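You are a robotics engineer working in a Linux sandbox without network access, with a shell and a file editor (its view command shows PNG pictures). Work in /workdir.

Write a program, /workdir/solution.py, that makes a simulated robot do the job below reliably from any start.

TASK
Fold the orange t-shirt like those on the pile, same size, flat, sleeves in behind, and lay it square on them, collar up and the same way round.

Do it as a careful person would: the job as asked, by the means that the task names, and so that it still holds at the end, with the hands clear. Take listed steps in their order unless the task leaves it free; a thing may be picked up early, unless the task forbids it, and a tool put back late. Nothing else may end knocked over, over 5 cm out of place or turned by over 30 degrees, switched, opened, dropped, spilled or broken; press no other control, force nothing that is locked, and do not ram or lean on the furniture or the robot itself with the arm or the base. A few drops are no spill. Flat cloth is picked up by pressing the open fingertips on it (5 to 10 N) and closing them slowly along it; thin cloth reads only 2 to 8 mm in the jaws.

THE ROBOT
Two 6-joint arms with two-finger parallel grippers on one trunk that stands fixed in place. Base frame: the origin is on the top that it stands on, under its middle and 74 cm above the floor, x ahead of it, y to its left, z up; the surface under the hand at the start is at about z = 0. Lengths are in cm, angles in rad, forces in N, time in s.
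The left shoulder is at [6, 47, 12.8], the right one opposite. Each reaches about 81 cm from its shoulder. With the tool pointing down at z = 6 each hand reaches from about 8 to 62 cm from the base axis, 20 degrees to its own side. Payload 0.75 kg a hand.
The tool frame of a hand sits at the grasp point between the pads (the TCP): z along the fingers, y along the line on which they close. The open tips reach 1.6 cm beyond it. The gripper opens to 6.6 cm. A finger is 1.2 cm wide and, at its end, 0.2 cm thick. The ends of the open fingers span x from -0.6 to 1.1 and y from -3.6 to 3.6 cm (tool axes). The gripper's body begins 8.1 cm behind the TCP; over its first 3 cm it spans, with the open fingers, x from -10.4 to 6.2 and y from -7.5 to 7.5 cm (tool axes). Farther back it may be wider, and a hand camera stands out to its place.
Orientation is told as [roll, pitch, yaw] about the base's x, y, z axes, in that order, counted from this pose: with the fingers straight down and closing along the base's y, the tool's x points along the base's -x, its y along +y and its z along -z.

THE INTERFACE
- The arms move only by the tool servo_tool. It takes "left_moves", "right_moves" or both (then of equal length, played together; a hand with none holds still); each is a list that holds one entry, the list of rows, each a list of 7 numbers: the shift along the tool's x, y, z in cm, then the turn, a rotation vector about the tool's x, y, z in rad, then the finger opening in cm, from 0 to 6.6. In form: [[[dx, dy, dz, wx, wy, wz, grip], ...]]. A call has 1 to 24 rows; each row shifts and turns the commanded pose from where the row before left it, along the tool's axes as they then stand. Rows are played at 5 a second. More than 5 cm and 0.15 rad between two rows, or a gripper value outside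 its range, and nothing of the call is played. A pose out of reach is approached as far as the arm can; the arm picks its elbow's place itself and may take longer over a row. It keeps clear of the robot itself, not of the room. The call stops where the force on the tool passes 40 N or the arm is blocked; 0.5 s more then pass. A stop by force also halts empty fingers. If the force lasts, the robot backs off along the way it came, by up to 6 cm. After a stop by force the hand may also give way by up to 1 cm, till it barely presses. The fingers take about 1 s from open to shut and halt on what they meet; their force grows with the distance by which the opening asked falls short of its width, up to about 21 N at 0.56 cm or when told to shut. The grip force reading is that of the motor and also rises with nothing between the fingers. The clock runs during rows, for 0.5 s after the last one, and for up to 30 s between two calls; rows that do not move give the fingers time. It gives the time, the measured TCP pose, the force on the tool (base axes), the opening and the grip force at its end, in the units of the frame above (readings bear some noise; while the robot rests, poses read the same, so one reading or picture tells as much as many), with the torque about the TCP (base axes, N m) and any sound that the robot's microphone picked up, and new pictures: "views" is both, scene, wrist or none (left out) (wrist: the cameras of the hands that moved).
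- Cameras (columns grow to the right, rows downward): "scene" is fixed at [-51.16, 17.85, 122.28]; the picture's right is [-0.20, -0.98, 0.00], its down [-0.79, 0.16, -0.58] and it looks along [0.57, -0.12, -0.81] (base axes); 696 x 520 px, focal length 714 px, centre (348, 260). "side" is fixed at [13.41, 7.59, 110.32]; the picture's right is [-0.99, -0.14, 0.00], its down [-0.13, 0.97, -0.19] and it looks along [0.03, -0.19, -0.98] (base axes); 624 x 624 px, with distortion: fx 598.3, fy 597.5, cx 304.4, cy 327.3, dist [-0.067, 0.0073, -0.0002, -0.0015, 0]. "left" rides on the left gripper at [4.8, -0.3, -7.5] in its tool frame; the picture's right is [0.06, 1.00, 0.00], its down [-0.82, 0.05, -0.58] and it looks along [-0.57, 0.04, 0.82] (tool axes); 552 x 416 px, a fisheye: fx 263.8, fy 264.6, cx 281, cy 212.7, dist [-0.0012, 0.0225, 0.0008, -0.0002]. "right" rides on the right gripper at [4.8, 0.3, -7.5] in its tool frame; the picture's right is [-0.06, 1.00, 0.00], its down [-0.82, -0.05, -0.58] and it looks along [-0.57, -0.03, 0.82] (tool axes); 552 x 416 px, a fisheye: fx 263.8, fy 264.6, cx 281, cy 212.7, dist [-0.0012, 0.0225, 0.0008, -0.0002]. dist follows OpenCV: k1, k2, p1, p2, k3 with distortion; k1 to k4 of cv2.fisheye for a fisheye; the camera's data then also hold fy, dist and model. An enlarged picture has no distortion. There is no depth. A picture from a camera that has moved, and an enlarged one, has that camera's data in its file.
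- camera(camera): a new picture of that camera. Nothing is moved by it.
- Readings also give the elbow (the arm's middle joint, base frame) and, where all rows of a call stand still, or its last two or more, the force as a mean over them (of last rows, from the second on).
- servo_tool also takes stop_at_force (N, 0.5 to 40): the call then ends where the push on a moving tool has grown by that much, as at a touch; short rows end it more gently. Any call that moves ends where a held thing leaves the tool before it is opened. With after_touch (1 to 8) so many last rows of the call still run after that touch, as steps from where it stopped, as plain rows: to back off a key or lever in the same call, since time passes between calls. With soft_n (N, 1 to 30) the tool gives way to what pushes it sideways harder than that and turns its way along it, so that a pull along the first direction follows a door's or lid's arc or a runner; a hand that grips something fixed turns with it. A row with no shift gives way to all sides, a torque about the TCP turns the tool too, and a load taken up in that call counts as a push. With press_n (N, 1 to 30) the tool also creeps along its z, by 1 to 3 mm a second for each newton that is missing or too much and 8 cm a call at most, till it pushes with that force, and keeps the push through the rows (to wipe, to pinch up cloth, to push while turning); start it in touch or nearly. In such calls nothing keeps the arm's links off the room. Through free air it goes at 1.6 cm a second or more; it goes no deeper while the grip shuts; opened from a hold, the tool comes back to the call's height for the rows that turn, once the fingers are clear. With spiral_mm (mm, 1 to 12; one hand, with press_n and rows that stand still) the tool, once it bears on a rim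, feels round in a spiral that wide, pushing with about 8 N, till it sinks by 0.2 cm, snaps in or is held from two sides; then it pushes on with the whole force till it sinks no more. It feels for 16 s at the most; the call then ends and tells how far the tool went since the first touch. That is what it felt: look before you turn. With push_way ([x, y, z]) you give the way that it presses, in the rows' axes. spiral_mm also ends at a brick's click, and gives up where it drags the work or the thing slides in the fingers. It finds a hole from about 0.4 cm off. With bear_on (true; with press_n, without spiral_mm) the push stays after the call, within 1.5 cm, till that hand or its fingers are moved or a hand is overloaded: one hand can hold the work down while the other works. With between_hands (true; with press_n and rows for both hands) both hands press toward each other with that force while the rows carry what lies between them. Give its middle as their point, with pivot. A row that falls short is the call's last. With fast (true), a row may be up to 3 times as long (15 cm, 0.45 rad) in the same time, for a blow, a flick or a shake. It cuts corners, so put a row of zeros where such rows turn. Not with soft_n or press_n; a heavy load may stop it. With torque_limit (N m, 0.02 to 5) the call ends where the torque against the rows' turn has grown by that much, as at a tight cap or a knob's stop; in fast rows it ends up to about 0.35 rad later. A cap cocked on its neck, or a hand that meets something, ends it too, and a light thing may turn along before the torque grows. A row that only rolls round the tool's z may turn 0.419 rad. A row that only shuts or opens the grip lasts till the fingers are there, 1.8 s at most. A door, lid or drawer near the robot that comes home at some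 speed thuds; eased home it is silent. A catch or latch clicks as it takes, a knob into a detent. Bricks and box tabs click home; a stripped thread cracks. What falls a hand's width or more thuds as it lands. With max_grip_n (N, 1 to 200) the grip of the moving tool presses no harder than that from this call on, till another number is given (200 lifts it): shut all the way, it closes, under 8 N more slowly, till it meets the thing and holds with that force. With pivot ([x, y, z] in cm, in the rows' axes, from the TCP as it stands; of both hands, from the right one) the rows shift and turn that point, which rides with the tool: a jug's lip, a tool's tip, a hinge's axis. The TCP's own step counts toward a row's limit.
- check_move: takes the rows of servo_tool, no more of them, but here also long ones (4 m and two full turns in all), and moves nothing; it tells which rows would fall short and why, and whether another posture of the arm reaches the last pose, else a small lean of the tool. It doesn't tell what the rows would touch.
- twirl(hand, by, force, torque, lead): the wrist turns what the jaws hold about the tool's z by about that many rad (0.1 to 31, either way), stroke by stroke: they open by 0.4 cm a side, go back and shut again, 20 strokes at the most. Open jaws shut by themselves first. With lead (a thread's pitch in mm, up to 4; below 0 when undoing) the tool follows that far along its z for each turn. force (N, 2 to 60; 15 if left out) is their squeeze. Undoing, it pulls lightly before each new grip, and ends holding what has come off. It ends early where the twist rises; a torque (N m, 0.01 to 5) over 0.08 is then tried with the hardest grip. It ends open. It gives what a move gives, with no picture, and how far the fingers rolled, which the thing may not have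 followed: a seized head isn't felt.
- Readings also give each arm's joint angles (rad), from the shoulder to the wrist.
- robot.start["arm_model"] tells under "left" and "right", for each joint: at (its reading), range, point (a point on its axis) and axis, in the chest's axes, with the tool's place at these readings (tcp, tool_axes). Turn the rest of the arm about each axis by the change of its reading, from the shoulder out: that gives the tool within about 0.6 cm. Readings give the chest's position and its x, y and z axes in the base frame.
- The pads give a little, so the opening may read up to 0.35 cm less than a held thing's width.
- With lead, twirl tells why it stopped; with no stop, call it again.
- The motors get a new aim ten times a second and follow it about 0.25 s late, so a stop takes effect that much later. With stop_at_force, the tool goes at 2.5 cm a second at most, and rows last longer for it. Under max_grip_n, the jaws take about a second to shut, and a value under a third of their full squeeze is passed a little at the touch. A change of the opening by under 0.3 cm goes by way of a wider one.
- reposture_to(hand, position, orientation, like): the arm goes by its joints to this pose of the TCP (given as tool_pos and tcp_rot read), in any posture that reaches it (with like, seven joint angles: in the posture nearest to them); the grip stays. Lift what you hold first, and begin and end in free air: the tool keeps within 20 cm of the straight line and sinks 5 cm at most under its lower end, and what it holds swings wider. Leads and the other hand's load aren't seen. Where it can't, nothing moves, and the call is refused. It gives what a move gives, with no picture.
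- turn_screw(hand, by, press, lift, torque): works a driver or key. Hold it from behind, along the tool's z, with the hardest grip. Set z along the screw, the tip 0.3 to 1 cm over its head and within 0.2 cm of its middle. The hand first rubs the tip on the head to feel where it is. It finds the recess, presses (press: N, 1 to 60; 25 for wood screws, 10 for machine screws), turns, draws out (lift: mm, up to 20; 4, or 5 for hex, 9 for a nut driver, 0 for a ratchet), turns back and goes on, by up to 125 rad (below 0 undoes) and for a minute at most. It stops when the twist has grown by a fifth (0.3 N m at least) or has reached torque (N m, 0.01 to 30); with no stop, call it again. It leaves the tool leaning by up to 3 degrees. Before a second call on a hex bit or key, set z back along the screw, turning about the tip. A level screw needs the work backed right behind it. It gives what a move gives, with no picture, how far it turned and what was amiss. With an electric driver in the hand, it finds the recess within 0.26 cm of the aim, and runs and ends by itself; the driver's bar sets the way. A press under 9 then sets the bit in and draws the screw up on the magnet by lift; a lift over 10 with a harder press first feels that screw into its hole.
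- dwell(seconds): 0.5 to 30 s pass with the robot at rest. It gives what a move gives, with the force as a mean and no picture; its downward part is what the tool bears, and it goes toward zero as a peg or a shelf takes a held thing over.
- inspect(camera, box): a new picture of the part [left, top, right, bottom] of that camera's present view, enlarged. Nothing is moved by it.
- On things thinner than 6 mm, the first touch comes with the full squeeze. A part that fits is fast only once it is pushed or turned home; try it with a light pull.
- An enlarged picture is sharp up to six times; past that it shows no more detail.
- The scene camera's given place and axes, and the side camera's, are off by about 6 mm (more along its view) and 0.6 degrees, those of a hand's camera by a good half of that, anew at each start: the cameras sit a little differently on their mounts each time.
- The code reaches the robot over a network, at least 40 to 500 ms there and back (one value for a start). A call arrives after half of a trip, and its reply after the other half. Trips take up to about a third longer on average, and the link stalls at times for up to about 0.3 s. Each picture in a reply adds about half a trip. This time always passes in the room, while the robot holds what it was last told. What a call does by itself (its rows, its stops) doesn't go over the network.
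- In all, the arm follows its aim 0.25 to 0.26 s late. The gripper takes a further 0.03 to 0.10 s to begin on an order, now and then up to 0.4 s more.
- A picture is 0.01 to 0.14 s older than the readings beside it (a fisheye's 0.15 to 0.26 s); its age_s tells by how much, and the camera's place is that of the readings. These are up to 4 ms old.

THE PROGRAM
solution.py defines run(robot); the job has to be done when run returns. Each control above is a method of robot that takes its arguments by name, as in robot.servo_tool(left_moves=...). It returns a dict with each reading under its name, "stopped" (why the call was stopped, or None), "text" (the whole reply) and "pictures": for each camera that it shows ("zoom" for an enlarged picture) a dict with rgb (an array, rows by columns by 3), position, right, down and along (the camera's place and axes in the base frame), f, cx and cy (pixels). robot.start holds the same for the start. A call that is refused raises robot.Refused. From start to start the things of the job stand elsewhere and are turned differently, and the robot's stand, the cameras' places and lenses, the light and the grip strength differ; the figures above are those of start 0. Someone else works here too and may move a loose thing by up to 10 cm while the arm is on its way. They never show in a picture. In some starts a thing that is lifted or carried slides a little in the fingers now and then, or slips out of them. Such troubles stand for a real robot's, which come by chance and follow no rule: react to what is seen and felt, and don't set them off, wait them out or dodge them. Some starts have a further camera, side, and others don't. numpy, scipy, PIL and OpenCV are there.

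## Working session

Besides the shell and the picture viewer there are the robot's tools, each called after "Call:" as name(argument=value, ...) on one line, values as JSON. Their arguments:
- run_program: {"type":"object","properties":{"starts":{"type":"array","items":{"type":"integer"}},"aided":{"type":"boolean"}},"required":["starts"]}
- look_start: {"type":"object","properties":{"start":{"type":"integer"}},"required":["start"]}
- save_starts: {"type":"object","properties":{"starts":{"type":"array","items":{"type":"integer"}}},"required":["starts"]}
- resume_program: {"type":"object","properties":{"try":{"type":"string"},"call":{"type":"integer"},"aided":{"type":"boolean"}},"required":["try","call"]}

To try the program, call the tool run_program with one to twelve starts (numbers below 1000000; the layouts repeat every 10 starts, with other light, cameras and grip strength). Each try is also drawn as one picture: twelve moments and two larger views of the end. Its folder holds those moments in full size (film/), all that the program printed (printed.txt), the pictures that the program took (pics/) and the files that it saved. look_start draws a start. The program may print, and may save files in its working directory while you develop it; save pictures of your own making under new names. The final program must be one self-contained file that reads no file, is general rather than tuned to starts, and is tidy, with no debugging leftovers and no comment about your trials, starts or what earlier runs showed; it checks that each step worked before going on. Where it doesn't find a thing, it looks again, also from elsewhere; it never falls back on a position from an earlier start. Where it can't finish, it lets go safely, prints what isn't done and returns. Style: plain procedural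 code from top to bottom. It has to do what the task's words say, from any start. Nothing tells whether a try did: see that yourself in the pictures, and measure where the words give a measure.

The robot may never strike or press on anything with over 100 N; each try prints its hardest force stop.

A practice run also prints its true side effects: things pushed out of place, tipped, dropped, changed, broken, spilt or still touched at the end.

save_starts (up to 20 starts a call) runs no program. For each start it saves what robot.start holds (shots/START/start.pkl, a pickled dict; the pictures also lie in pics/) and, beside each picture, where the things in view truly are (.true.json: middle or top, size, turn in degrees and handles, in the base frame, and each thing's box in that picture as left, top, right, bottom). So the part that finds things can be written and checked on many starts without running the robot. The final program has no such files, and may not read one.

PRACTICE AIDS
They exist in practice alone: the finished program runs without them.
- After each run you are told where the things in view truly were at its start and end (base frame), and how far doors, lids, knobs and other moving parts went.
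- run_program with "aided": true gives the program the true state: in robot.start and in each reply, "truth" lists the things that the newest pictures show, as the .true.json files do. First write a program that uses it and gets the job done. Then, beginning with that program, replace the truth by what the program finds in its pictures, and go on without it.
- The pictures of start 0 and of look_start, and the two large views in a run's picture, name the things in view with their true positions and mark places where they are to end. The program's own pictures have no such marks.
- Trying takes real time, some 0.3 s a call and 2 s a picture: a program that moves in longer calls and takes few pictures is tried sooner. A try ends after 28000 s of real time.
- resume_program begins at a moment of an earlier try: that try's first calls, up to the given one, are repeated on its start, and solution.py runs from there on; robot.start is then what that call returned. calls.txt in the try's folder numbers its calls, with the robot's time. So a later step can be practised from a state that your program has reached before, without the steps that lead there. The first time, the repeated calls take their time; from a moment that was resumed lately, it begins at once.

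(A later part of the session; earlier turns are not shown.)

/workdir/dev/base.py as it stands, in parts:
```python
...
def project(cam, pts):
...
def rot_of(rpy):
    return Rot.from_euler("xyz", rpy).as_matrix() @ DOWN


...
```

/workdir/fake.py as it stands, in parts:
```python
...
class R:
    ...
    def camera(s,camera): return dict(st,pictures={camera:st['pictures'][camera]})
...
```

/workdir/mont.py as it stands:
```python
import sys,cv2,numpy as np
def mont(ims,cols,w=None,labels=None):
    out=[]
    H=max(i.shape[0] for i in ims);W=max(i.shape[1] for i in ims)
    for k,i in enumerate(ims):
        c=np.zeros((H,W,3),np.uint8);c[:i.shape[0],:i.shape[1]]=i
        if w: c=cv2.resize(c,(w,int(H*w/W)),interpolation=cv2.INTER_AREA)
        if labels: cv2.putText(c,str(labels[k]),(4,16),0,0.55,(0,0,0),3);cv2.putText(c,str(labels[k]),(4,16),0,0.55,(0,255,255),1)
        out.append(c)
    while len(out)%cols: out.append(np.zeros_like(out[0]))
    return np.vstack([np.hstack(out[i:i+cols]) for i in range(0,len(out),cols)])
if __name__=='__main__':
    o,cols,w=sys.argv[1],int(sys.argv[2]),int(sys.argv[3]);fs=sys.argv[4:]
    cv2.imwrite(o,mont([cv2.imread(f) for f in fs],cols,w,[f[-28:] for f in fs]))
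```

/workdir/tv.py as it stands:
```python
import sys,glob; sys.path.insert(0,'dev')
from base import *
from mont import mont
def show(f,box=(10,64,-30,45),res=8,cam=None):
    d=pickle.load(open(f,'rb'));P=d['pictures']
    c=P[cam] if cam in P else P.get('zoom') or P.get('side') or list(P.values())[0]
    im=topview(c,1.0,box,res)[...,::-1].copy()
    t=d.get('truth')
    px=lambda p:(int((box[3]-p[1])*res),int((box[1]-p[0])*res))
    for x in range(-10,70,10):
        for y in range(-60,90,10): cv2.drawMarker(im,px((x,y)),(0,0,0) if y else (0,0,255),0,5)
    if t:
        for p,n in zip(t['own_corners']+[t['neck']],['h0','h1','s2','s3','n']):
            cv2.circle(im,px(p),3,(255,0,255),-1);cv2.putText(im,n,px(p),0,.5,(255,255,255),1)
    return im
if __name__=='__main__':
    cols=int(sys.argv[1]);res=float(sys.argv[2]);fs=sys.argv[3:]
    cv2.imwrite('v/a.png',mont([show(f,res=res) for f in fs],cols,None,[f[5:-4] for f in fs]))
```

View /workdir/v/b.png

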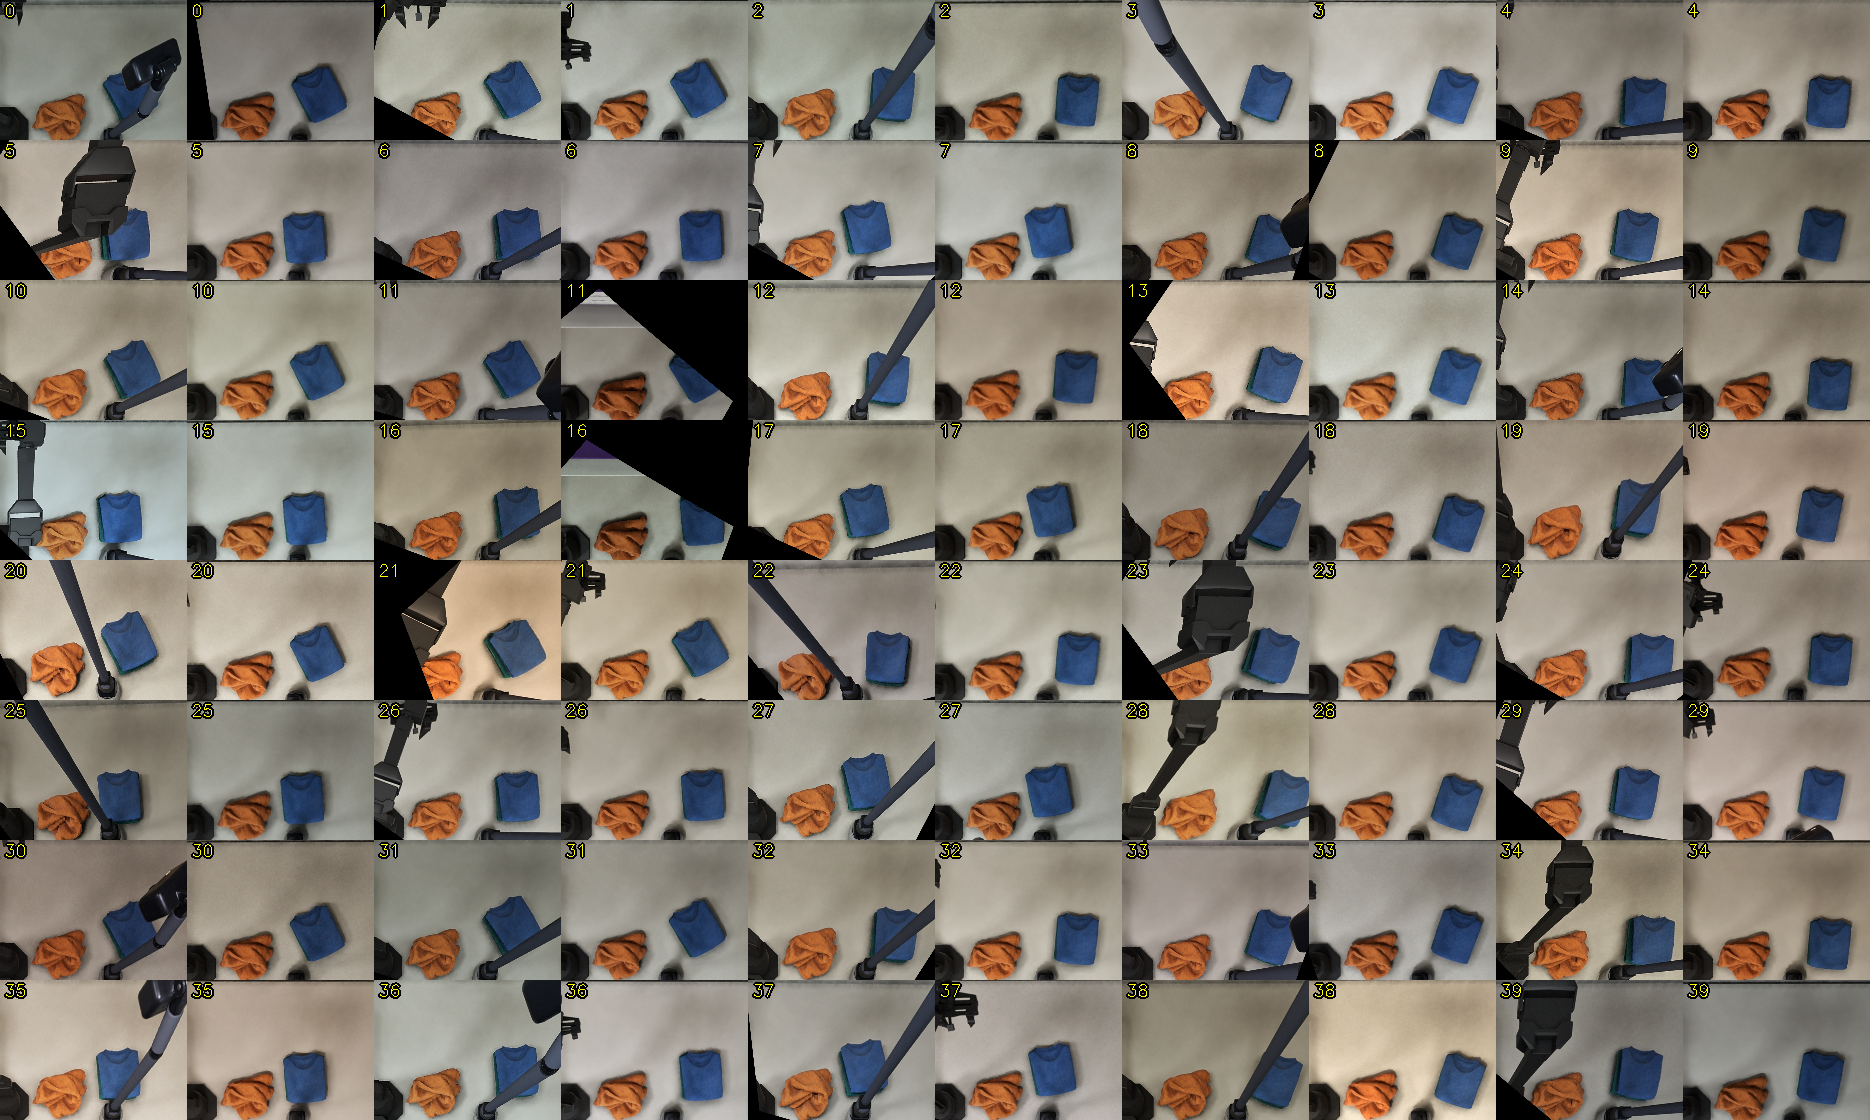

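View /workdir/v/a.png

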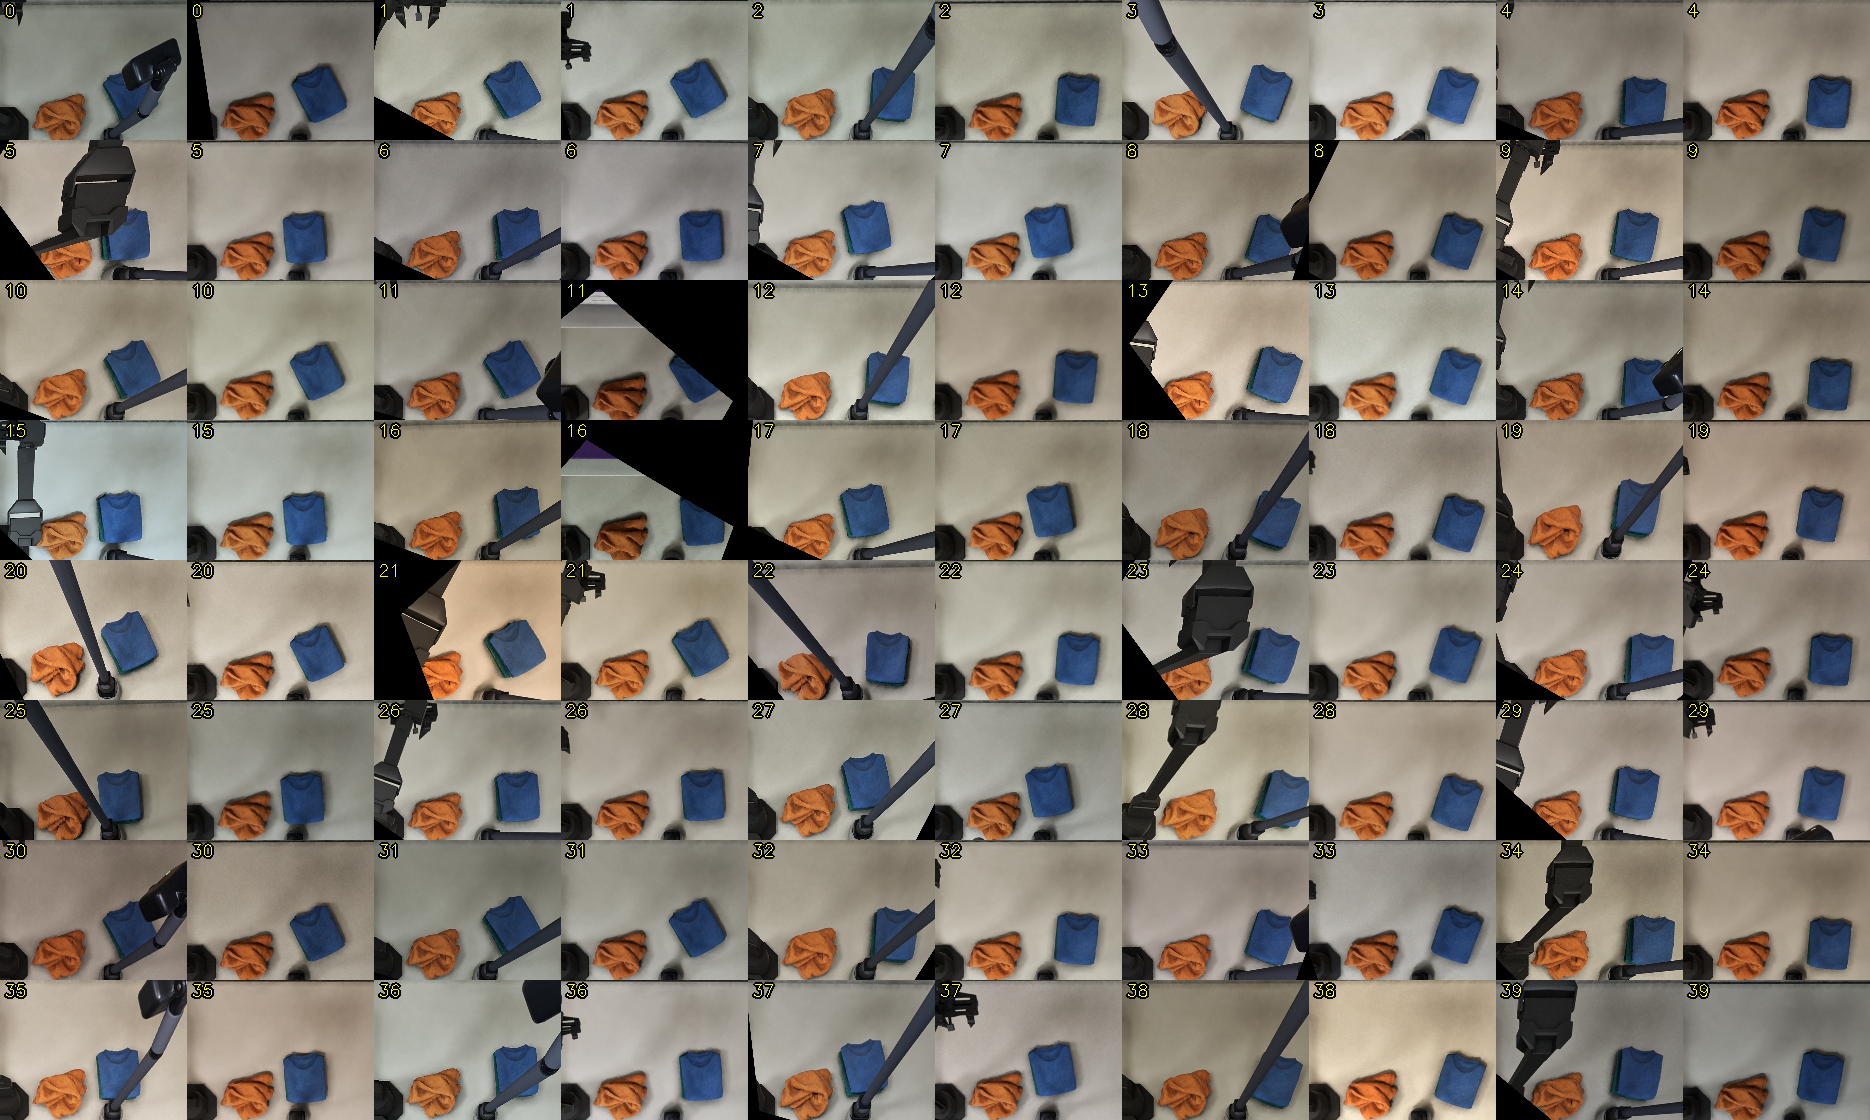

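```bash
cd /workdir; for d in runs/007*; do echo $d $(grep -h "^diag" $d/log.txt | cut -c1-10) $(tail -1 $d/log.txt | cut -c1-8); grep -A1 TEXT $d/log.txt | cut -c1-130; done; grep stretch runs/007_start{8,9}/log.txt -h | cut -c1-130; python tv.py 4 5.5 runs/007*/s01*.pkl && cp v/a.png v/b.png && python tv.py 4 5.5 runs/007*/s03*.pkl
```

```text
runs/007_start0 diag 35.49 [755s] s
runs/007_start1 diag 38.50 [649s] s
runs/007_start10 diag 36.77 [829s] s
runs/007_start15 diag 36.45 [658s] s
runs/007_start2 diag 34.65 [740s] s
runs/007_start3 diag 33.97 [739s] s
runs/007_start4 diag 36.56 [689s] s
  TEXT ['stops so far: 1, the hardest at 40 N', 'stopped in row 15 (right hand): the force on the tool passed its limit at 40 N (t
[499s 45.7] down r [53.9, -10.0, -0.2, 20.0, 0.0, 4.0] err [0.0, -0.6, 4.7] 2 F [4.6, 4.4, -1.0] gap 4.03
  TEXT ['stops so far: 1, the hardest at 40 N', 'stopped in row 15 (right hand): the force on the tool passed its limit at 40 N (t
[499s 45.7] down r [54.0, -10.6, 4.5, 20.0, 0.0, 4.0] err [0.0, 0.0, 0.0] 0 F [4.6, 4.4, -1.0] gap 4.03
  TEXT ['stops so far: 1, the hardest at 40 N']
[530s 48.9] pinch r [54.0, -10.6, 3.5, 20.0, 0.0, 0.0] err [-0.2, 0.3, 1.1] 1 F [-2.4, -0.1, 2.0] gap 0.0
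  TEXT ['stops so far: 1, the hardest at 40 N']
[578s 52.5] spread l [40.0, 20.0, 42.0, -80.0, 0.0, 0.0] err [0.3, -0.4, -1.4] 2 F [0.2, -0.8, -3.2] gap 0.34
--
  TEXT ['stops so far: 1, the hardest at 40 N']
[590s 53.5] stretch l [40.0, 22.0, 42.0, -80.0, 0.0, 0.0] err [0.3, -0.5, -1.3] 1 F [-0.4, 0.5, -4.3] gap 0.34
--
  TEXT ['stops so far: 1, the hardest at 40 N']
[602s 54.3] stretch l [40.0, 23.5, 42.0, -80.0, 0.0, 0.0] err [0.4, -0.5, -1.2] 1 F [5.0, -4.6, 4.8] gap 0.34
--
  TEXT ['stops so far: 1, the hardest at 40 N']
[612s 55.2] stretch l [40.0, 25.0, 42.0, -80.0, 0.0, 0.0] err [0.3, -0.6, -1.1] 1 F [6.8, -6.0, 8.0] gap 0.34
--
  TEXT ['stops so far: 1, the hardest at 40 N']
[669s 60.8]  l [38.6, 39.5, 2.0, -50.0, 0.0, 0.0] err [-0.3, -0.0, -0.7] 1 F [-6.1, 0.4, 0.5] gap 0.34
--
  TEXT ['stops so far: 1, the hardest at 40 N']
[684s 62.9] release l [38.6, 39.5, 10.0, -50.0, 0.0, 3.0] err [-0.3, -0.0, -1.3] 1 F [0.5, 0.1, -3.6] gap 3.04
--
  TEXT ['stops so far: 1, the hardest at 40 N']
[687s 67.4] park l [28.0, 47.0, 25.0, 0.0, 0.0, 3.0] err [-0.1, -0.1, -1.0] 1 F [-0.6, -0.6, -3.6] gap 3.04
runs/007_start5 diag 37.66 [657s] s
runs/007_start6 diag 35.54 [765s] s
runs/007_start7 diag 32.02 [664s] s
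runs/007_start8 diag 37.05 [639s] s
runs/007_start9 diag 37.65 [825s] s
[535s 58.4] stretch l [40.0, 22.0, 42.0, -80.0, 0.0, 0.0] err [-0.1, -1.6, -1.1] 2 F [6.5, -10.9, 8.7] gap 0.28
[535s 58.4] stretch r [40.0, -22.0, 42.0, 80.0, 0.0, 0.0] err [-0.2, 1.3, -1.1] 1 F [5.6, 10.6, 6.6] gap 0.4
[544s 59.2] stretch l [40.0, 23.5, 42.0, -80.0, 0.0, 0.0] err [-0.4, -2.4, -1.2] 3 F [6.5, -14.6, 7.2] gap 0.28
[544s 59.2] stretch r [40.0, -23.5, 42.0, 80.0, 0.0, 0.0] err [-0.4, 1.9, -1.4] 3 F [3.2, 11.5, 2.4] gap 0.4
[553s 59.9] stretch l [40.0, 25.0, 42.0, -80.0, 0.0, 0.0] err [-0.6, -3.0, -1.4] 4 F [0.8, -12.9, -1.6] gap 0.28
[553s 59.9] stretch r [40.0, -25.0, 42.0, 80.0, 0.0, 0.0] err [-0.7, 2.8, -1.4] 4 F [0.2, 13.7, -3.7] gap 0.4
[764s 75.3] stretch l [40.0, 15.5, 44.0, -80.0, 0.0, 0.0] err [0.3, -0.6, -1.1] 1 F [2.9, -4.0, 2.6] gap 0.33
[764s 75.3] stretch r [40.0, -15.5, 44.0, 80.0, 0.0, 0.0] err [0.2, 0.6, -1.4] 1 F [4.7, 4.7, 5.7] gap 0.42
[769s 76.6] stretch l [40.0, 17.0, 44.0, -80.0, 0.0, 0.0] err [0.3, -0.7, -1.4] 1 F [1.0, -2.4, -2.2] gap 0.33
[769s 76.6] stretch r [40.0, -17.0, 44.0, 80.0, 0.0, 0.0] err [0.0, 0.6, -1.4] 1 F [5.3, 5.8, 6.6] gap 0.42
[773s 77.6] stretch l [40.0, 18.5, 44.0, -80.0, 0.0, 0.0] err [0.2, -1.0, -1.3] 1 F [3.3, -6.7, 2.1] gap 0.33
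[773s 77.6] stretch r [40.0, -18.5, 44.0, 80.0, 0.0, 0.0] err [-0.1, 0.9, -1.3] 1 F [6.9, 7.5, 7.3] gap 0.42
```

View /workdir/v/b.png

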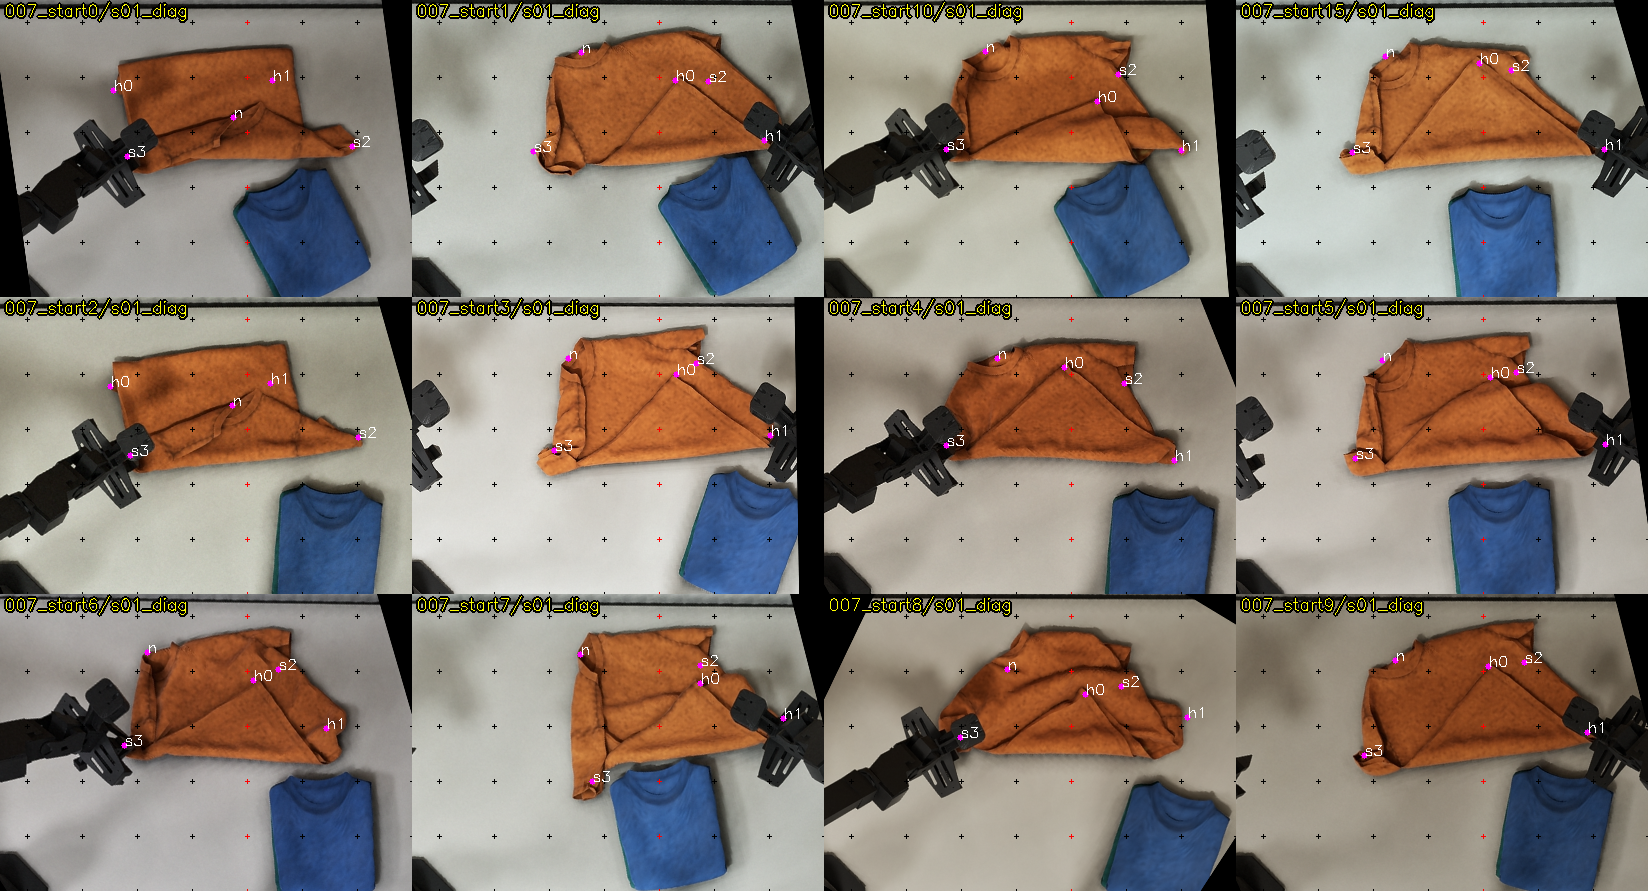

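View /workdir/v/a.png

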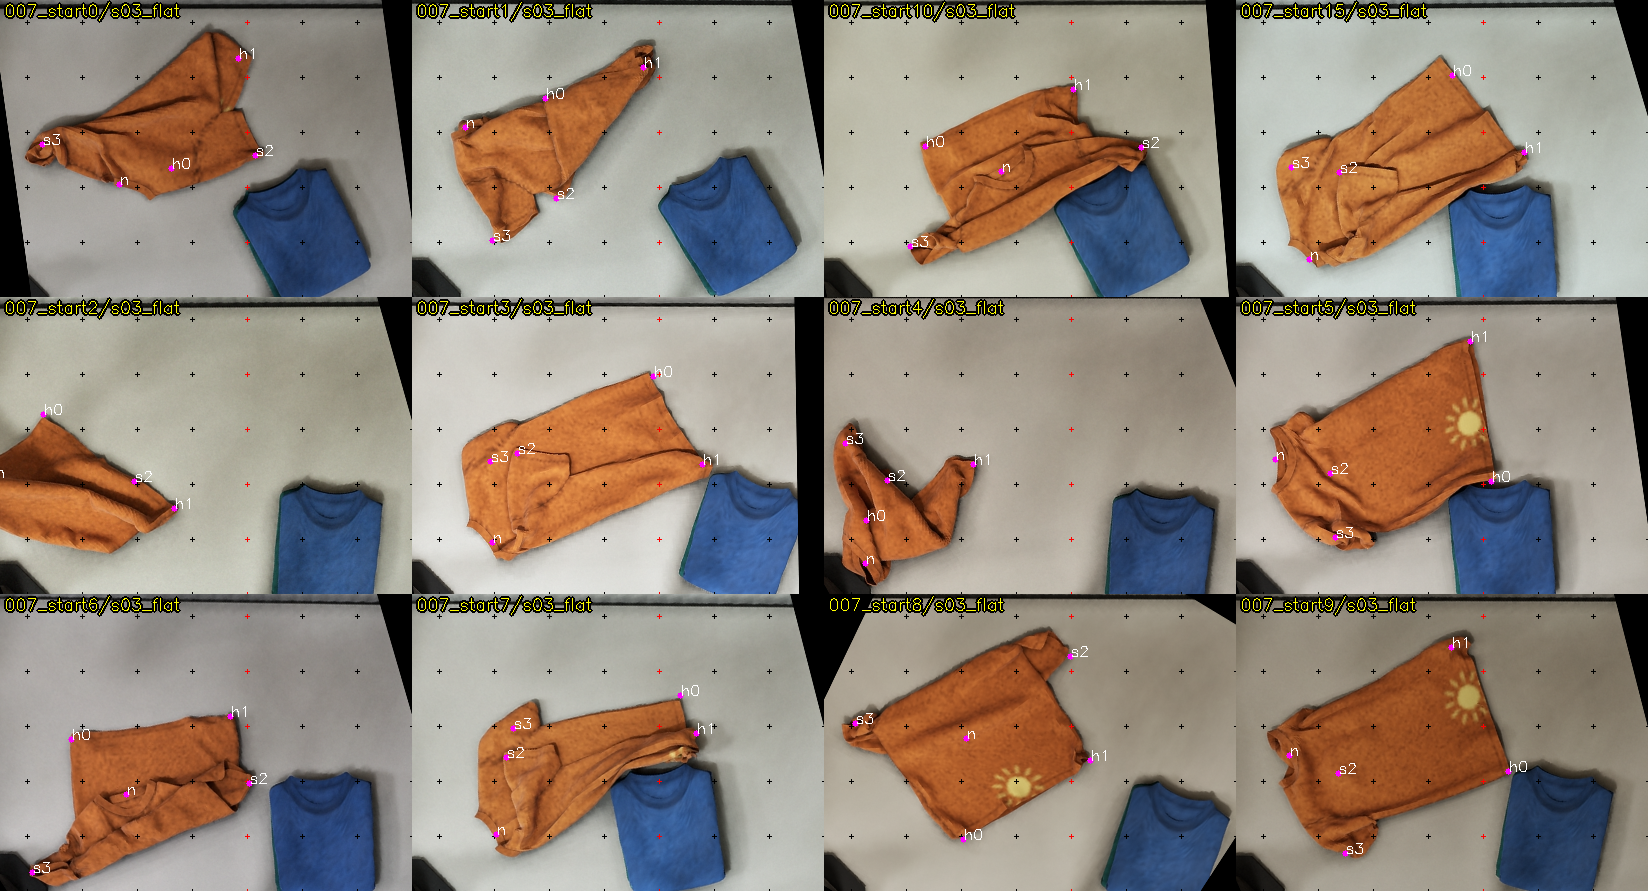

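```bash
cd /workdir; cat > t.py <<'E'
import sys,glob; sys.path.insert(0,'dev')
from base import *
from mont import mont
from scipy import ndimage as ndi
piles={0:(21.4,-9.1,26),2:(18.6,-14,-5),7:(21,-1,7),5:(19,-2.5,0)}
half=np.array([[18.5,0],[20.5,6],[16.5,14.5],[9.5,26],[1.5,21.5],[5,14.5],[-20.5,14.5]])
T=np.vstack([half,half[::-1]*[1,-1]]);Td=np.vstack([np.linspace(a,b,8) for a,b in zip(T,np.roll(T,-1,0))])
rot=lambda a:np.array([[np.cos(np.radians(a)),np.sin(np.radians(a))],[-np.sin(np.radians(a)),np.cos(np.radians(a))]])
px=lambda p:np.round(np.stack([(70-p[...,1])*4,(70-p[...,0])*4],-1)).astype(np.int32)
ims=[]
for k,(x,y,a) in piles.items():
    m=np.zeros((340,440),np.uint8);m[30:316]=1
    cv2.fillPoly(m,[px(np.array([[11.5,9.5],[11.5,-9.5],[-11.5,-9.5],[-11.5,9.5]])@rot(a)+[x,y])],0)
    cv2.circle(m,px(np.array([0,0])),20,0,-1);cv2.circle(m,px(np.array([6,47])),43,0,-1);m[116:240,:40]=0
    D=(ndi.distance_transform_edt(m)-ndi.distance_transform_edt(1-m))/4
    im=cv2.cvtColor(m*200,cv2.COLOR_GRAY2BGR);out=[]
    for phi in range(0,360,15):
        C=np.stack(np.meshgrid(np.arange(20,50),np.arange(0,45)),-1).reshape(-1,1,2)
        P=px(Td@rot(phi)+C);cl=D[P[...,1].clip(0,339),P[...,0].clip(0,439)].min(1)
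        K=np.array([[[18,9],[18,-9]],[[-19,9],[-19,-9]]])@rot(phi)+C[:,None]
        reach=np.linalg.norm(K-[6,-47],axis=-1).min(-1)
        sc=np.minimum(cl,2.5)-.02*reach.max(1);i=sc.argmax();out.append(f"{phi}:{C[i,0]} c{cl[i]:.1f} r{reach[i].round().astype(int)}")
        if phi in(105,150): cv2.polylines(im,[px(T@rot(phi)+C[i])],True,(0,0,255) if phi==105 else (255,0,0))
    print(k,' | '.join(out));ims.append(im)
z=[]
for s in (0,3,5):
  for i in (0,1):
    d=pickle.load(open(f'runs/007_start{s}/cal{i}.pkl','rb'))
    for h in ('left','right'):
        if (h,'side') not in d: continue
        c=d[h,'side'];im=c['rgb'][...,::-1].copy();R=rot_of(d['last'][h+'_tcp_rot'])
        for sg in (-1,1): cv2.circle(im,project(c,np.array(d['last'][h+'_tool_pos'])+R@[0,sg*2.1,1.6]).astype(int),5,(0,0,255),-1)
        z.append(cv2.resize(im,(293,293)))
a=mont(ims,4);b=mont(z,6);cv2.imwrite('v/a.png',np.vstack([a[:,:1758],b]))
E
python t.py
```

```text
0 0:[35 21] c2.5 r[75 60] | 15:[25 22] c2.7 r[76 55] | 30:[29 26] c2.8 r[86 57] | 45:[35 29] c2.8 r[95 60] | 60:[35 24] c0.5 r[94 57] | 75:[35 22] c-0.7 r[92 55] | 90:[35 25] c1.1 r[92 57] | 105:[38 29] c2.0 r[93 62] | 120:[37 22] c2.6 r[81 58] | 135:[35 21] c2.5 r[75 60] | 150:[31 22] c2.5 r[70 64] | 165:[35 28] c2.7 r[72 76] | 180:[40 30] c2.2 r[70 86] | 195:[37 29] c2.2 r[65 89] | 210:[37 24] c0.4 r[58 89] | 225:[37 25] c1.0 r[58 94] | 240:[37 24] c2.5 r[59 96] | 255:[33 25] c2.5 r[59 96] | 270:[34 28] c2.8 r[60 96] | 285:[35 25] c0.2 r[58 89] | 300:[35 27] c0.5 r[62 87] | 315:[36 31] c1.4 r[69 86] | 330:[38 27] c2.6 r[72 77] | 345:[39 19] c2.5 r[71 63]
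2 0:[32 14] c2.6 r[68 52] | 15:[24 19] c3.0 r[73 52] | 30:[27 21] c2.5 r[80 52] | 45:[32 22] c2.5 r[88 53] | 60:[34 17] c1.5 r[87 50] | 75:[32 18] c2.7 r[88 51] | 90:[28 19] c2.5 r[85 49] | 105:[34 21] c2.5 r[84 53] | 120:[36 19] c2.8 r[78 55] | 135:[35 14] c2.5 r[68 55] | 150:[29 17] c2.8 r[65 58] | 165:[30 22] c2.7 r[65 68] | 180:[33 24] c2.7 r[63 77] | 195:[36 23] c2.6 r[59 83] | 210:[35 19] c1.8 r[52 84] | 225:[28 20] c2.6 r[50 85] | 240:[22 19] c2.5 r[48 85] | 255:[35 16] c2.5 r[50 87] | 270:[31 18] c2.5 r[50 86] | 285:[31 19] c2.6 r[51 83] | 300:[29 20] c2.5 r[53 79] | 315:[31 23] c2.5 r[60 77] | 330:[38 23] c2.6 r[68 73] | 345:[38 11] c3.2 r[65 55]
7 0:[39 27] c2.9 r[83 66] | 15:[39 30] c2.0 r[90 66] | 30:[32 32] c0.7 r[93 63] | 45:[37 33] c0.8 r[100  65] | 60:[35 31] c0.5 r[100  63] | 75:[22  3] c1.0 r[71 34] | 90:[21  7] c1.8 r[72 36] | 105:[39 34] c0.6 r[98 67] | 120:[38 31] c2.0 r[90 66] | 135:[35 29] c2.2 r[83 67] | 150:[34 29] c2.5 r[78 71] | 165:[35 32] c0.8 r[76 79] | 180:[26  0] c1.8 r[38 54] | 195:[27  0] c0.7 r[34 60] | 210:[26  0] c-0.2 r[31 64] | 225:[27  0] c-1.0 r[32 68] | 240:[38 31] c1.2 r[ 66 103] | 255:[36 31] c2.9 r[ 65 102] | 270:[34 33] c2.8 r[ 65 101] | 285:[21  1] c1.1 r[30 64] | 300:[22  0] c-0.2 r[32 59] | 315:[37 34] c-0.2 r[72 89] | 330:[39 35] c1.6 r[79 85] | 345:[39 26] c2.5 r[77 70]
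5 0:[37 24] c2.5 r[79 63] | 15:[39 29] c2.5 r[89 65] | 30:[32 31] c1.2 r[92 62] | 45:[36 33] c1.8 r[99 64] | 60:[35 29] c0.5 r[98 61] | 75:[21  0] c0.2 r[68 31] | 90:[21  5] c1.0 r[70 34] | 105:[38 32] c1.3 r[96 65] | 120:[37 30] c2.6 r[89 65] | 135:[34 27] c2.5 r[81 65] | 150:[34 28] c3.0 r[77 70] | 165:[36 31] c1.2 r[75 79] | 180:[24  0] c0.4 r[38 53] | 195:[37 33] c1.3 r[69 92] | 210:[38 27] c-0.5 r[61 92] | 225:[38 27] c-0.2 r[61 96] | 240:[38 29] c2.0 r[ 64 101] | 255:[35 28] c2.6 r[62 99] | 270:[34 30] c2.5 r[62 98] | 285:[20  1] c0.2 r[30 64] | 300:[35 28] c-0.8 r[63 88] | 315:[37 33] c0.8 r[71 88] | 330:[38 35] c2.5 r[78 84] | 345:[37 23] c2.5 r[73 67]
```

View /workdir/v/a.png

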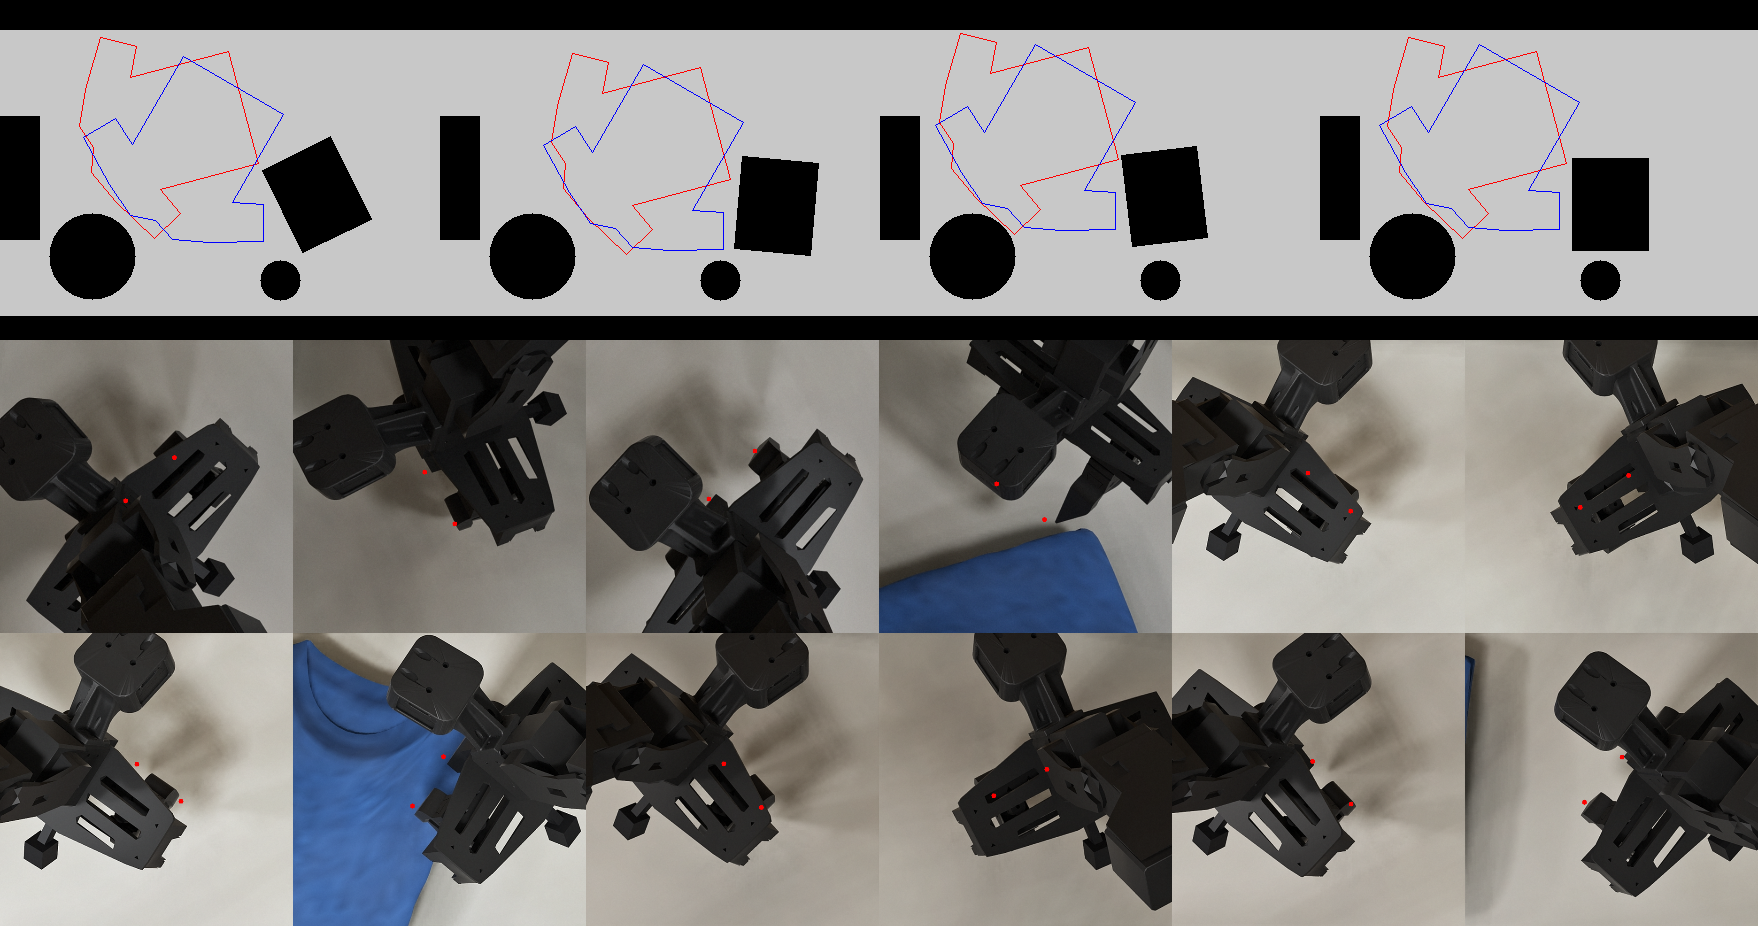

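```bash
cd /workdir; mkdir -p src; cat > src/a_head.py <<'E'
"""Spread the orange t-shirt, fold it like those on the pile and lay it on them.

Lengths are in cm and angles in degrees. A hand's state is the vector
[fingertip x, y, z, yaw, lean away from its shoulder, finger opening].
"""
import re

import cv2
import numpy as np
from scipy import ndimage, optimize
from scipy.spatial.transform import Rotation

HANDS = ("left", "right")
SHOULDER = {"left": np.array([6.0, 47.0, 12.8]), "right": np.array([6.0, -47.0, 12.8])}
FINGERS_DOWN = np.diag([-1.0, 1.0, -1.0])
TIP = 1.6
HAND_LENGTH, FOREARM, UPPER_ARM = 21.6, 30.0, 30.6
HAND_HULL = np.array([[x, side * y, -9.7] for x, y in ((-12, 3), (-3, 7.5), (3, 7.5), (6.2, 1)) for side in (1, -1)])
WALL_X = 61.5

# The table is mapped from above: rows run toward -x, columns toward -y.
MAP_X, MAP_Y, MAP_SHAPE, PX = 62.0, 62.0, (350, 520), 5

state = {}


class Setback(Exception):
    """A step did not work; the shirt has to be looked at again."""


# ---------------------------------------------------------------- geometry

def unit(v):
    return np.asarray(v, float) / (np.linalg.norm(v) + 1e-9)


def way(angle):
    return np.array([np.cos(np.radians(angle)), np.sin(np.radians(angle))])


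def angle_of(v):
    return float(np.degrees(np.arctan2(v[1], v[0])))


def wrap(angle, period=360):
    return (angle + period / 2) % period - period / 2


def placed(points, frame):
    """Points of a frame (x, y, angle), in table coordinates."""
    return np.asarray(points, float) @ np.array([way(frame[2]), way(frame[2] + 90)]) + frame[:2]


def within(points, frame):
    """Table points in the coordinates of a frame (x, y, angle)."""
    return (np.asarray(points, float) - frame[:2]) @ np.array([way(frame[2]), way(frame[2] + 90)]).T


def distance(a, b):
    return np.linalg.norm(np.asarray(a, float)[..., :2] - np.asarray(b, float)[..., :2], axis=-1)


def to_map(points):
    points = np.asarray(points, float)
    return np.stack([MAP_Y - points[..., 1], MAP_X - points[..., 0]], -1) * PX - 0.5


def from_map(pixels):
    pixels = (np.asarray(pixels, float) + 0.5) / PX
    return np.stack([MAP_X - pixels[..., 1], MAP_Y - pixels[..., 0]], -1)


GRID = from_map(np.stack(np.meshgrid(np.arange(MAP_SHAPE[1]), np.arange(MAP_SHAPE[0])), -1))


E
cat > src/c_vision.py <<'E'
# ---------------------------------------------------------------- pictures

def project(camera, points):
    """Pixels at which a camera shows points of the base frame."""
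    rays = np.asarray(points, float) - np.asarray(camera["position"])
    x, y, z = (rays @ np.asarray(camera[axis]) for axis in ("right", "down", "along"))
    k = camera.get("dist")
    if camera.get("model") == "fisheye":
        r = np.hypot(x, y) + 1e-9
        t = np.arctan2(r, z)
        scale = t * np.polyval([k[3], k[2], k[1], k[0], 1], t * t) / r
        u, v = x * scale, y * scale
    else:
        u, v = x / np.maximum(z, 1e-3), y / np.maximum(z, 1e-3)
        if k is not None:
            r2 = np.minimum(u * u + v * v, 2)
            scale = np.polyval([k[4], k[1], k[0], 1], r2)
            u, v = (u * scale + 2 * k[2] * u * v + k[3] * (r2 + 2 * u * u),
                    v * scale + 2 * k[3] * u * v + k[2] * (r2 + 2 * v * v))
    return np.stack([camera["cx"] + camera["f"] * u, camera["cy"] + camera.get("fy", camera["f"]) * v], -1)


def top_view(camera, height=0.7):
    """A picture redrawn on the table map, true for things at the given height."""
    pixels = project(camera, np.dstack([GRID, np.broadcast_to(height, MAP_SHAPE)])).astype(np.float32)
    return cv2.remap(np.ascontiguousarray(camera["rgb"]), pixels[..., 0], pixels[..., 1], cv2.INTER_LINEAR)


def channels(view):
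    return cv2.GaussianBlur(view, (3, 3), 0).astype(np.float32).transpose(2, 0, 1)


def orange(view):
    r, g, b = channels(view)
    return (r > 1.38 * g + 4) & (r > 1.8 * b + 4)


def disc(radius):
    size = 2 * int(round(radius * PX)) + 1
    return cv2.getStructuringElement(cv2.MORPH_ELLIPSE, (size, size))


def largest_blob(mask):
    mask = cv2.morphologyEx(mask.astype(np.uint8), cv2.MORPH_CLOSE, disc(0.4))
    contours = cv2.findContours(mask, cv2.RETR_EXTERNAL, cv2.CHAIN_APPROX_NONE)[0]
    blob = np.zeros(mask.shape, np.uint8)
    if contours:
        cv2.drawContours(blob, [max(contours, key=cv2.contourArea)], 0, 1, -1)
    return blob > 0


def outline(mask):
    contours = cv2.findContours(mask.astype(np.uint8), cv2.RETR_EXTERNAL, cv2.CHAIN_APPROX_NONE)[0]
    return from_map(max(contours, key=cv2.contourArea)[:, 0])


def area(mask):
    return mask.sum() / PX ** 2


def inward(mask, point, radius=4.0):
    """The direction from a point on the outline into the cloth."""
    return unit(GRID[mask & (distance(GRID, point) < radius)].mean(0) - point)


E
cat > src/d_model.py <<'E'
# ---------------------------------------------------------------- the shirt's shape

# The pattern: x toward the collar, y to one side; the other side is its mirror image.
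NECK, SEAM, CUFF, UNDER_CUFF, ARMPIT, HEM = np.array(
    [[20.5, 6.0], [17.0, 14.5], [10.0, 26.0], [2.0, 21.5], [5.0, 14.5], [-20.5, 14.5]])
MIRROR = np.array([1.0, -1.0])
BODY = np.array([NECK, SEAM, HEM, HEM * MIRROR, SEAM * MIRROR, NECK * MIRROR])
SLEEVE = np.array([SEAM, CUFF, UNDER_CUFF, ARMPIT])
NO_CREASE = (0.0, 40.0)


def beyond(points, crease):
    """How far pattern points lie past a crease (direction, distance from the middle)."""
    return np.asarray(points) @ way(crease[0]) - crease[1]


def creased(points, crease):
    return points - 2 * np.maximum(beyond(points, crease), 0)[..., None] * way(crease[0])


def pieces(polygon, crease):
    """A convex part of the pattern cut at a crease: the piece that stays and the one turned over."""
    past = beyond(polygon, crease)
    parts = ([], [])
    for a, b, pa, pb in zip(polygon, np.roll(polygon, -1, 0), past, np.roll(past, -1)):
        parts[int(pa > 0)].append(a)
        if (pa > 0) != (pb > 0):
            for part in parts:
                part.append(a + (b - a) * pa / (pa - pb))
    return [creased(np.array(part), crease) if part else None for part in parts]


def draw_pattern(crease, to_pixels, shape):
    """How surely cloth is expected at each pixel: a sleeve may be tucked away, the body may not."""
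    image = np.zeros(shape, np.float32)
    for polygon, weight in ((SLEEVE, 0.3), (SLEEVE * MIRROR, 0.3), (BODY, 1.0)):
        for piece in pieces(polygon, crease):
            if piece is not None:
                cv2.fillConvexPoly(image, np.round(to_pixels(piece) * 16).astype(np.int32), weight, shift=4)
    return image


def fit_pattern(mask):
    """The frame and the one crease of the pattern that explain an outline best, and the area unexplained."""
    creases = [NO_CREASE] + [(a, d) for a in range(0, 360, 15) for d in np.arange(0, 20, 2.0)]
    drawings, middles = [], []
    for crease in creases:
        moments = cv2.moments(draw_pattern(crease, lambda p: p + 32, (64, 64)))
        middle = np.array([moments["m10"], moments["m01"]]) / moments["m00"] - 32
        middles.append(middle)
        drawings.append(draw_pattern(crease, lambda p: 0.97 * (p - middle) + 32, (64, 64)).ravel())
    drawings = np.array(drawings)
    seen = mask.astype(np.float32)
    cells = np.stack(np.meshgrid(np.arange(64), np.arange(64)), -1) - 32
    x, y = GRID[mask].mean(0)
    frames = [np.array([x + dx, y + dy, a]) for a in range(0, 360, 6)
              for dx, dy in ((0, 0), (1.2, 0), (-1.2, 0), (0, 1.2), (0, -1.2))]
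    samples = np.array([cv2.remap(seen, to_map(placed(cells, f)).astype(np.float32), None, cv2.INTER_LINEAR).ravel()
                        for f in frames])
    misfits = drawings.sum(1)[:, None] - (drawings + (drawings > 0)) @ samples.T

    coarse = cv2.resize(seen, None, fx=0.5, fy=0.5, interpolation=cv2.INTER_AREA)

    def misfit(v):
        crease = v[3:] if len(v) > 3 else NO_CREASE
        image = draw_pattern(crease, lambda p: (to_map(placed(0.99 * p, v[:3])) - 0.5) / 2, coarse.shape)
        return float((image * (1 - coarse) + coarse * (image == 0)).sum()) * 4 / PX ** 2

    fits, tried = [], []
    for i in [0] + list(np.argsort(misfits.min(1))):
        frame = frames[misfits[i].argmin()]
        frame = np.array([*placed(-middles[i], frame), frame[2]])
        ends = placed(creased(np.array([[NECK[0], 0], [HEM[0], 0]]), creases[i]), frame)
        if any(distance(ends, other).max() < 6 for other in tried[1:]):
            continue
        tried.append(ends)
        guess = np.array([*frame, *creases[i]]) if fits else frame
        simplex = np.vstack([guess, guess + np.diag([1.5, 1.5, 5, 8, 2])[:len(guess), :len(guess)]])
        best = optimize.minimize(misfit, guess, method="Nelder-Mead",
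                                 options={"initial_simplex": simplex, "maxfev": 130, "xatol": 0.1, "fatol": 0.3})
        fits.append({"frame": best.x[:3], "crease": best.x[3:] if fits else NO_CREASE, "misfit": best.fun})
        if len(fits) == 6:
            break
    return fits[0], min(fits[1:], key=lambda fit: fit["misfit"])


E
cat > t.py <<'E'
import sys,glob,pickle,time
from mont import mont
for f in ('a_head','c_vision','d_model'): exec(open(f'src/{f}.py').read())
ims=[];lab=[]
for f in sorted(glob.glob('runs/007*/s01*pkl'))+sorted(glob.glob('runs/007*/s03*pkl'))+glob.glob('runs/005*/s02*pkl')+glob.glob('runs/005*2/s00*pkl'):
    d=pickle.load(open(f,'rb'));v=top_view(d['pictures']['zoom']);r,g,b=channels(v);m=largest_blob(orange(v)|((g>1.4*b)&(r>g)))
    t=time.time();flat,fit=fit_pattern(m);t=time.time()-t
    im=v[...,::-1].copy()
    for P in (BODY,SLEEVE,SLEEVE*MIRROR):
        for p in pieces(P,fit['crease']):
            if p is not None: cv2.polylines(im,[to_map(placed(p,fit['frame'])).astype(np.int32)],True,(0,255,0))
    for p,c in zip(d['truth']['own_corners']+[d['truth']['neck']],[(255,0,0)]*2+[(255,255,255)]*2+[(0,0,255)]): cv2.circle(im,to_map(p[:2]).astype(int),4,c,-1)
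    ims.append(im[:270,60:440]);lab.append(f"{f[14:-13]} {flat['misfit']:.0f} {fit['misfit']:.0f} A{area(m):.0f} {t:.1f}s")
cv2.imwrite('v/a.png',mont(ims,6,310,lab))
E
python t.py
```

```text
(no output)
```

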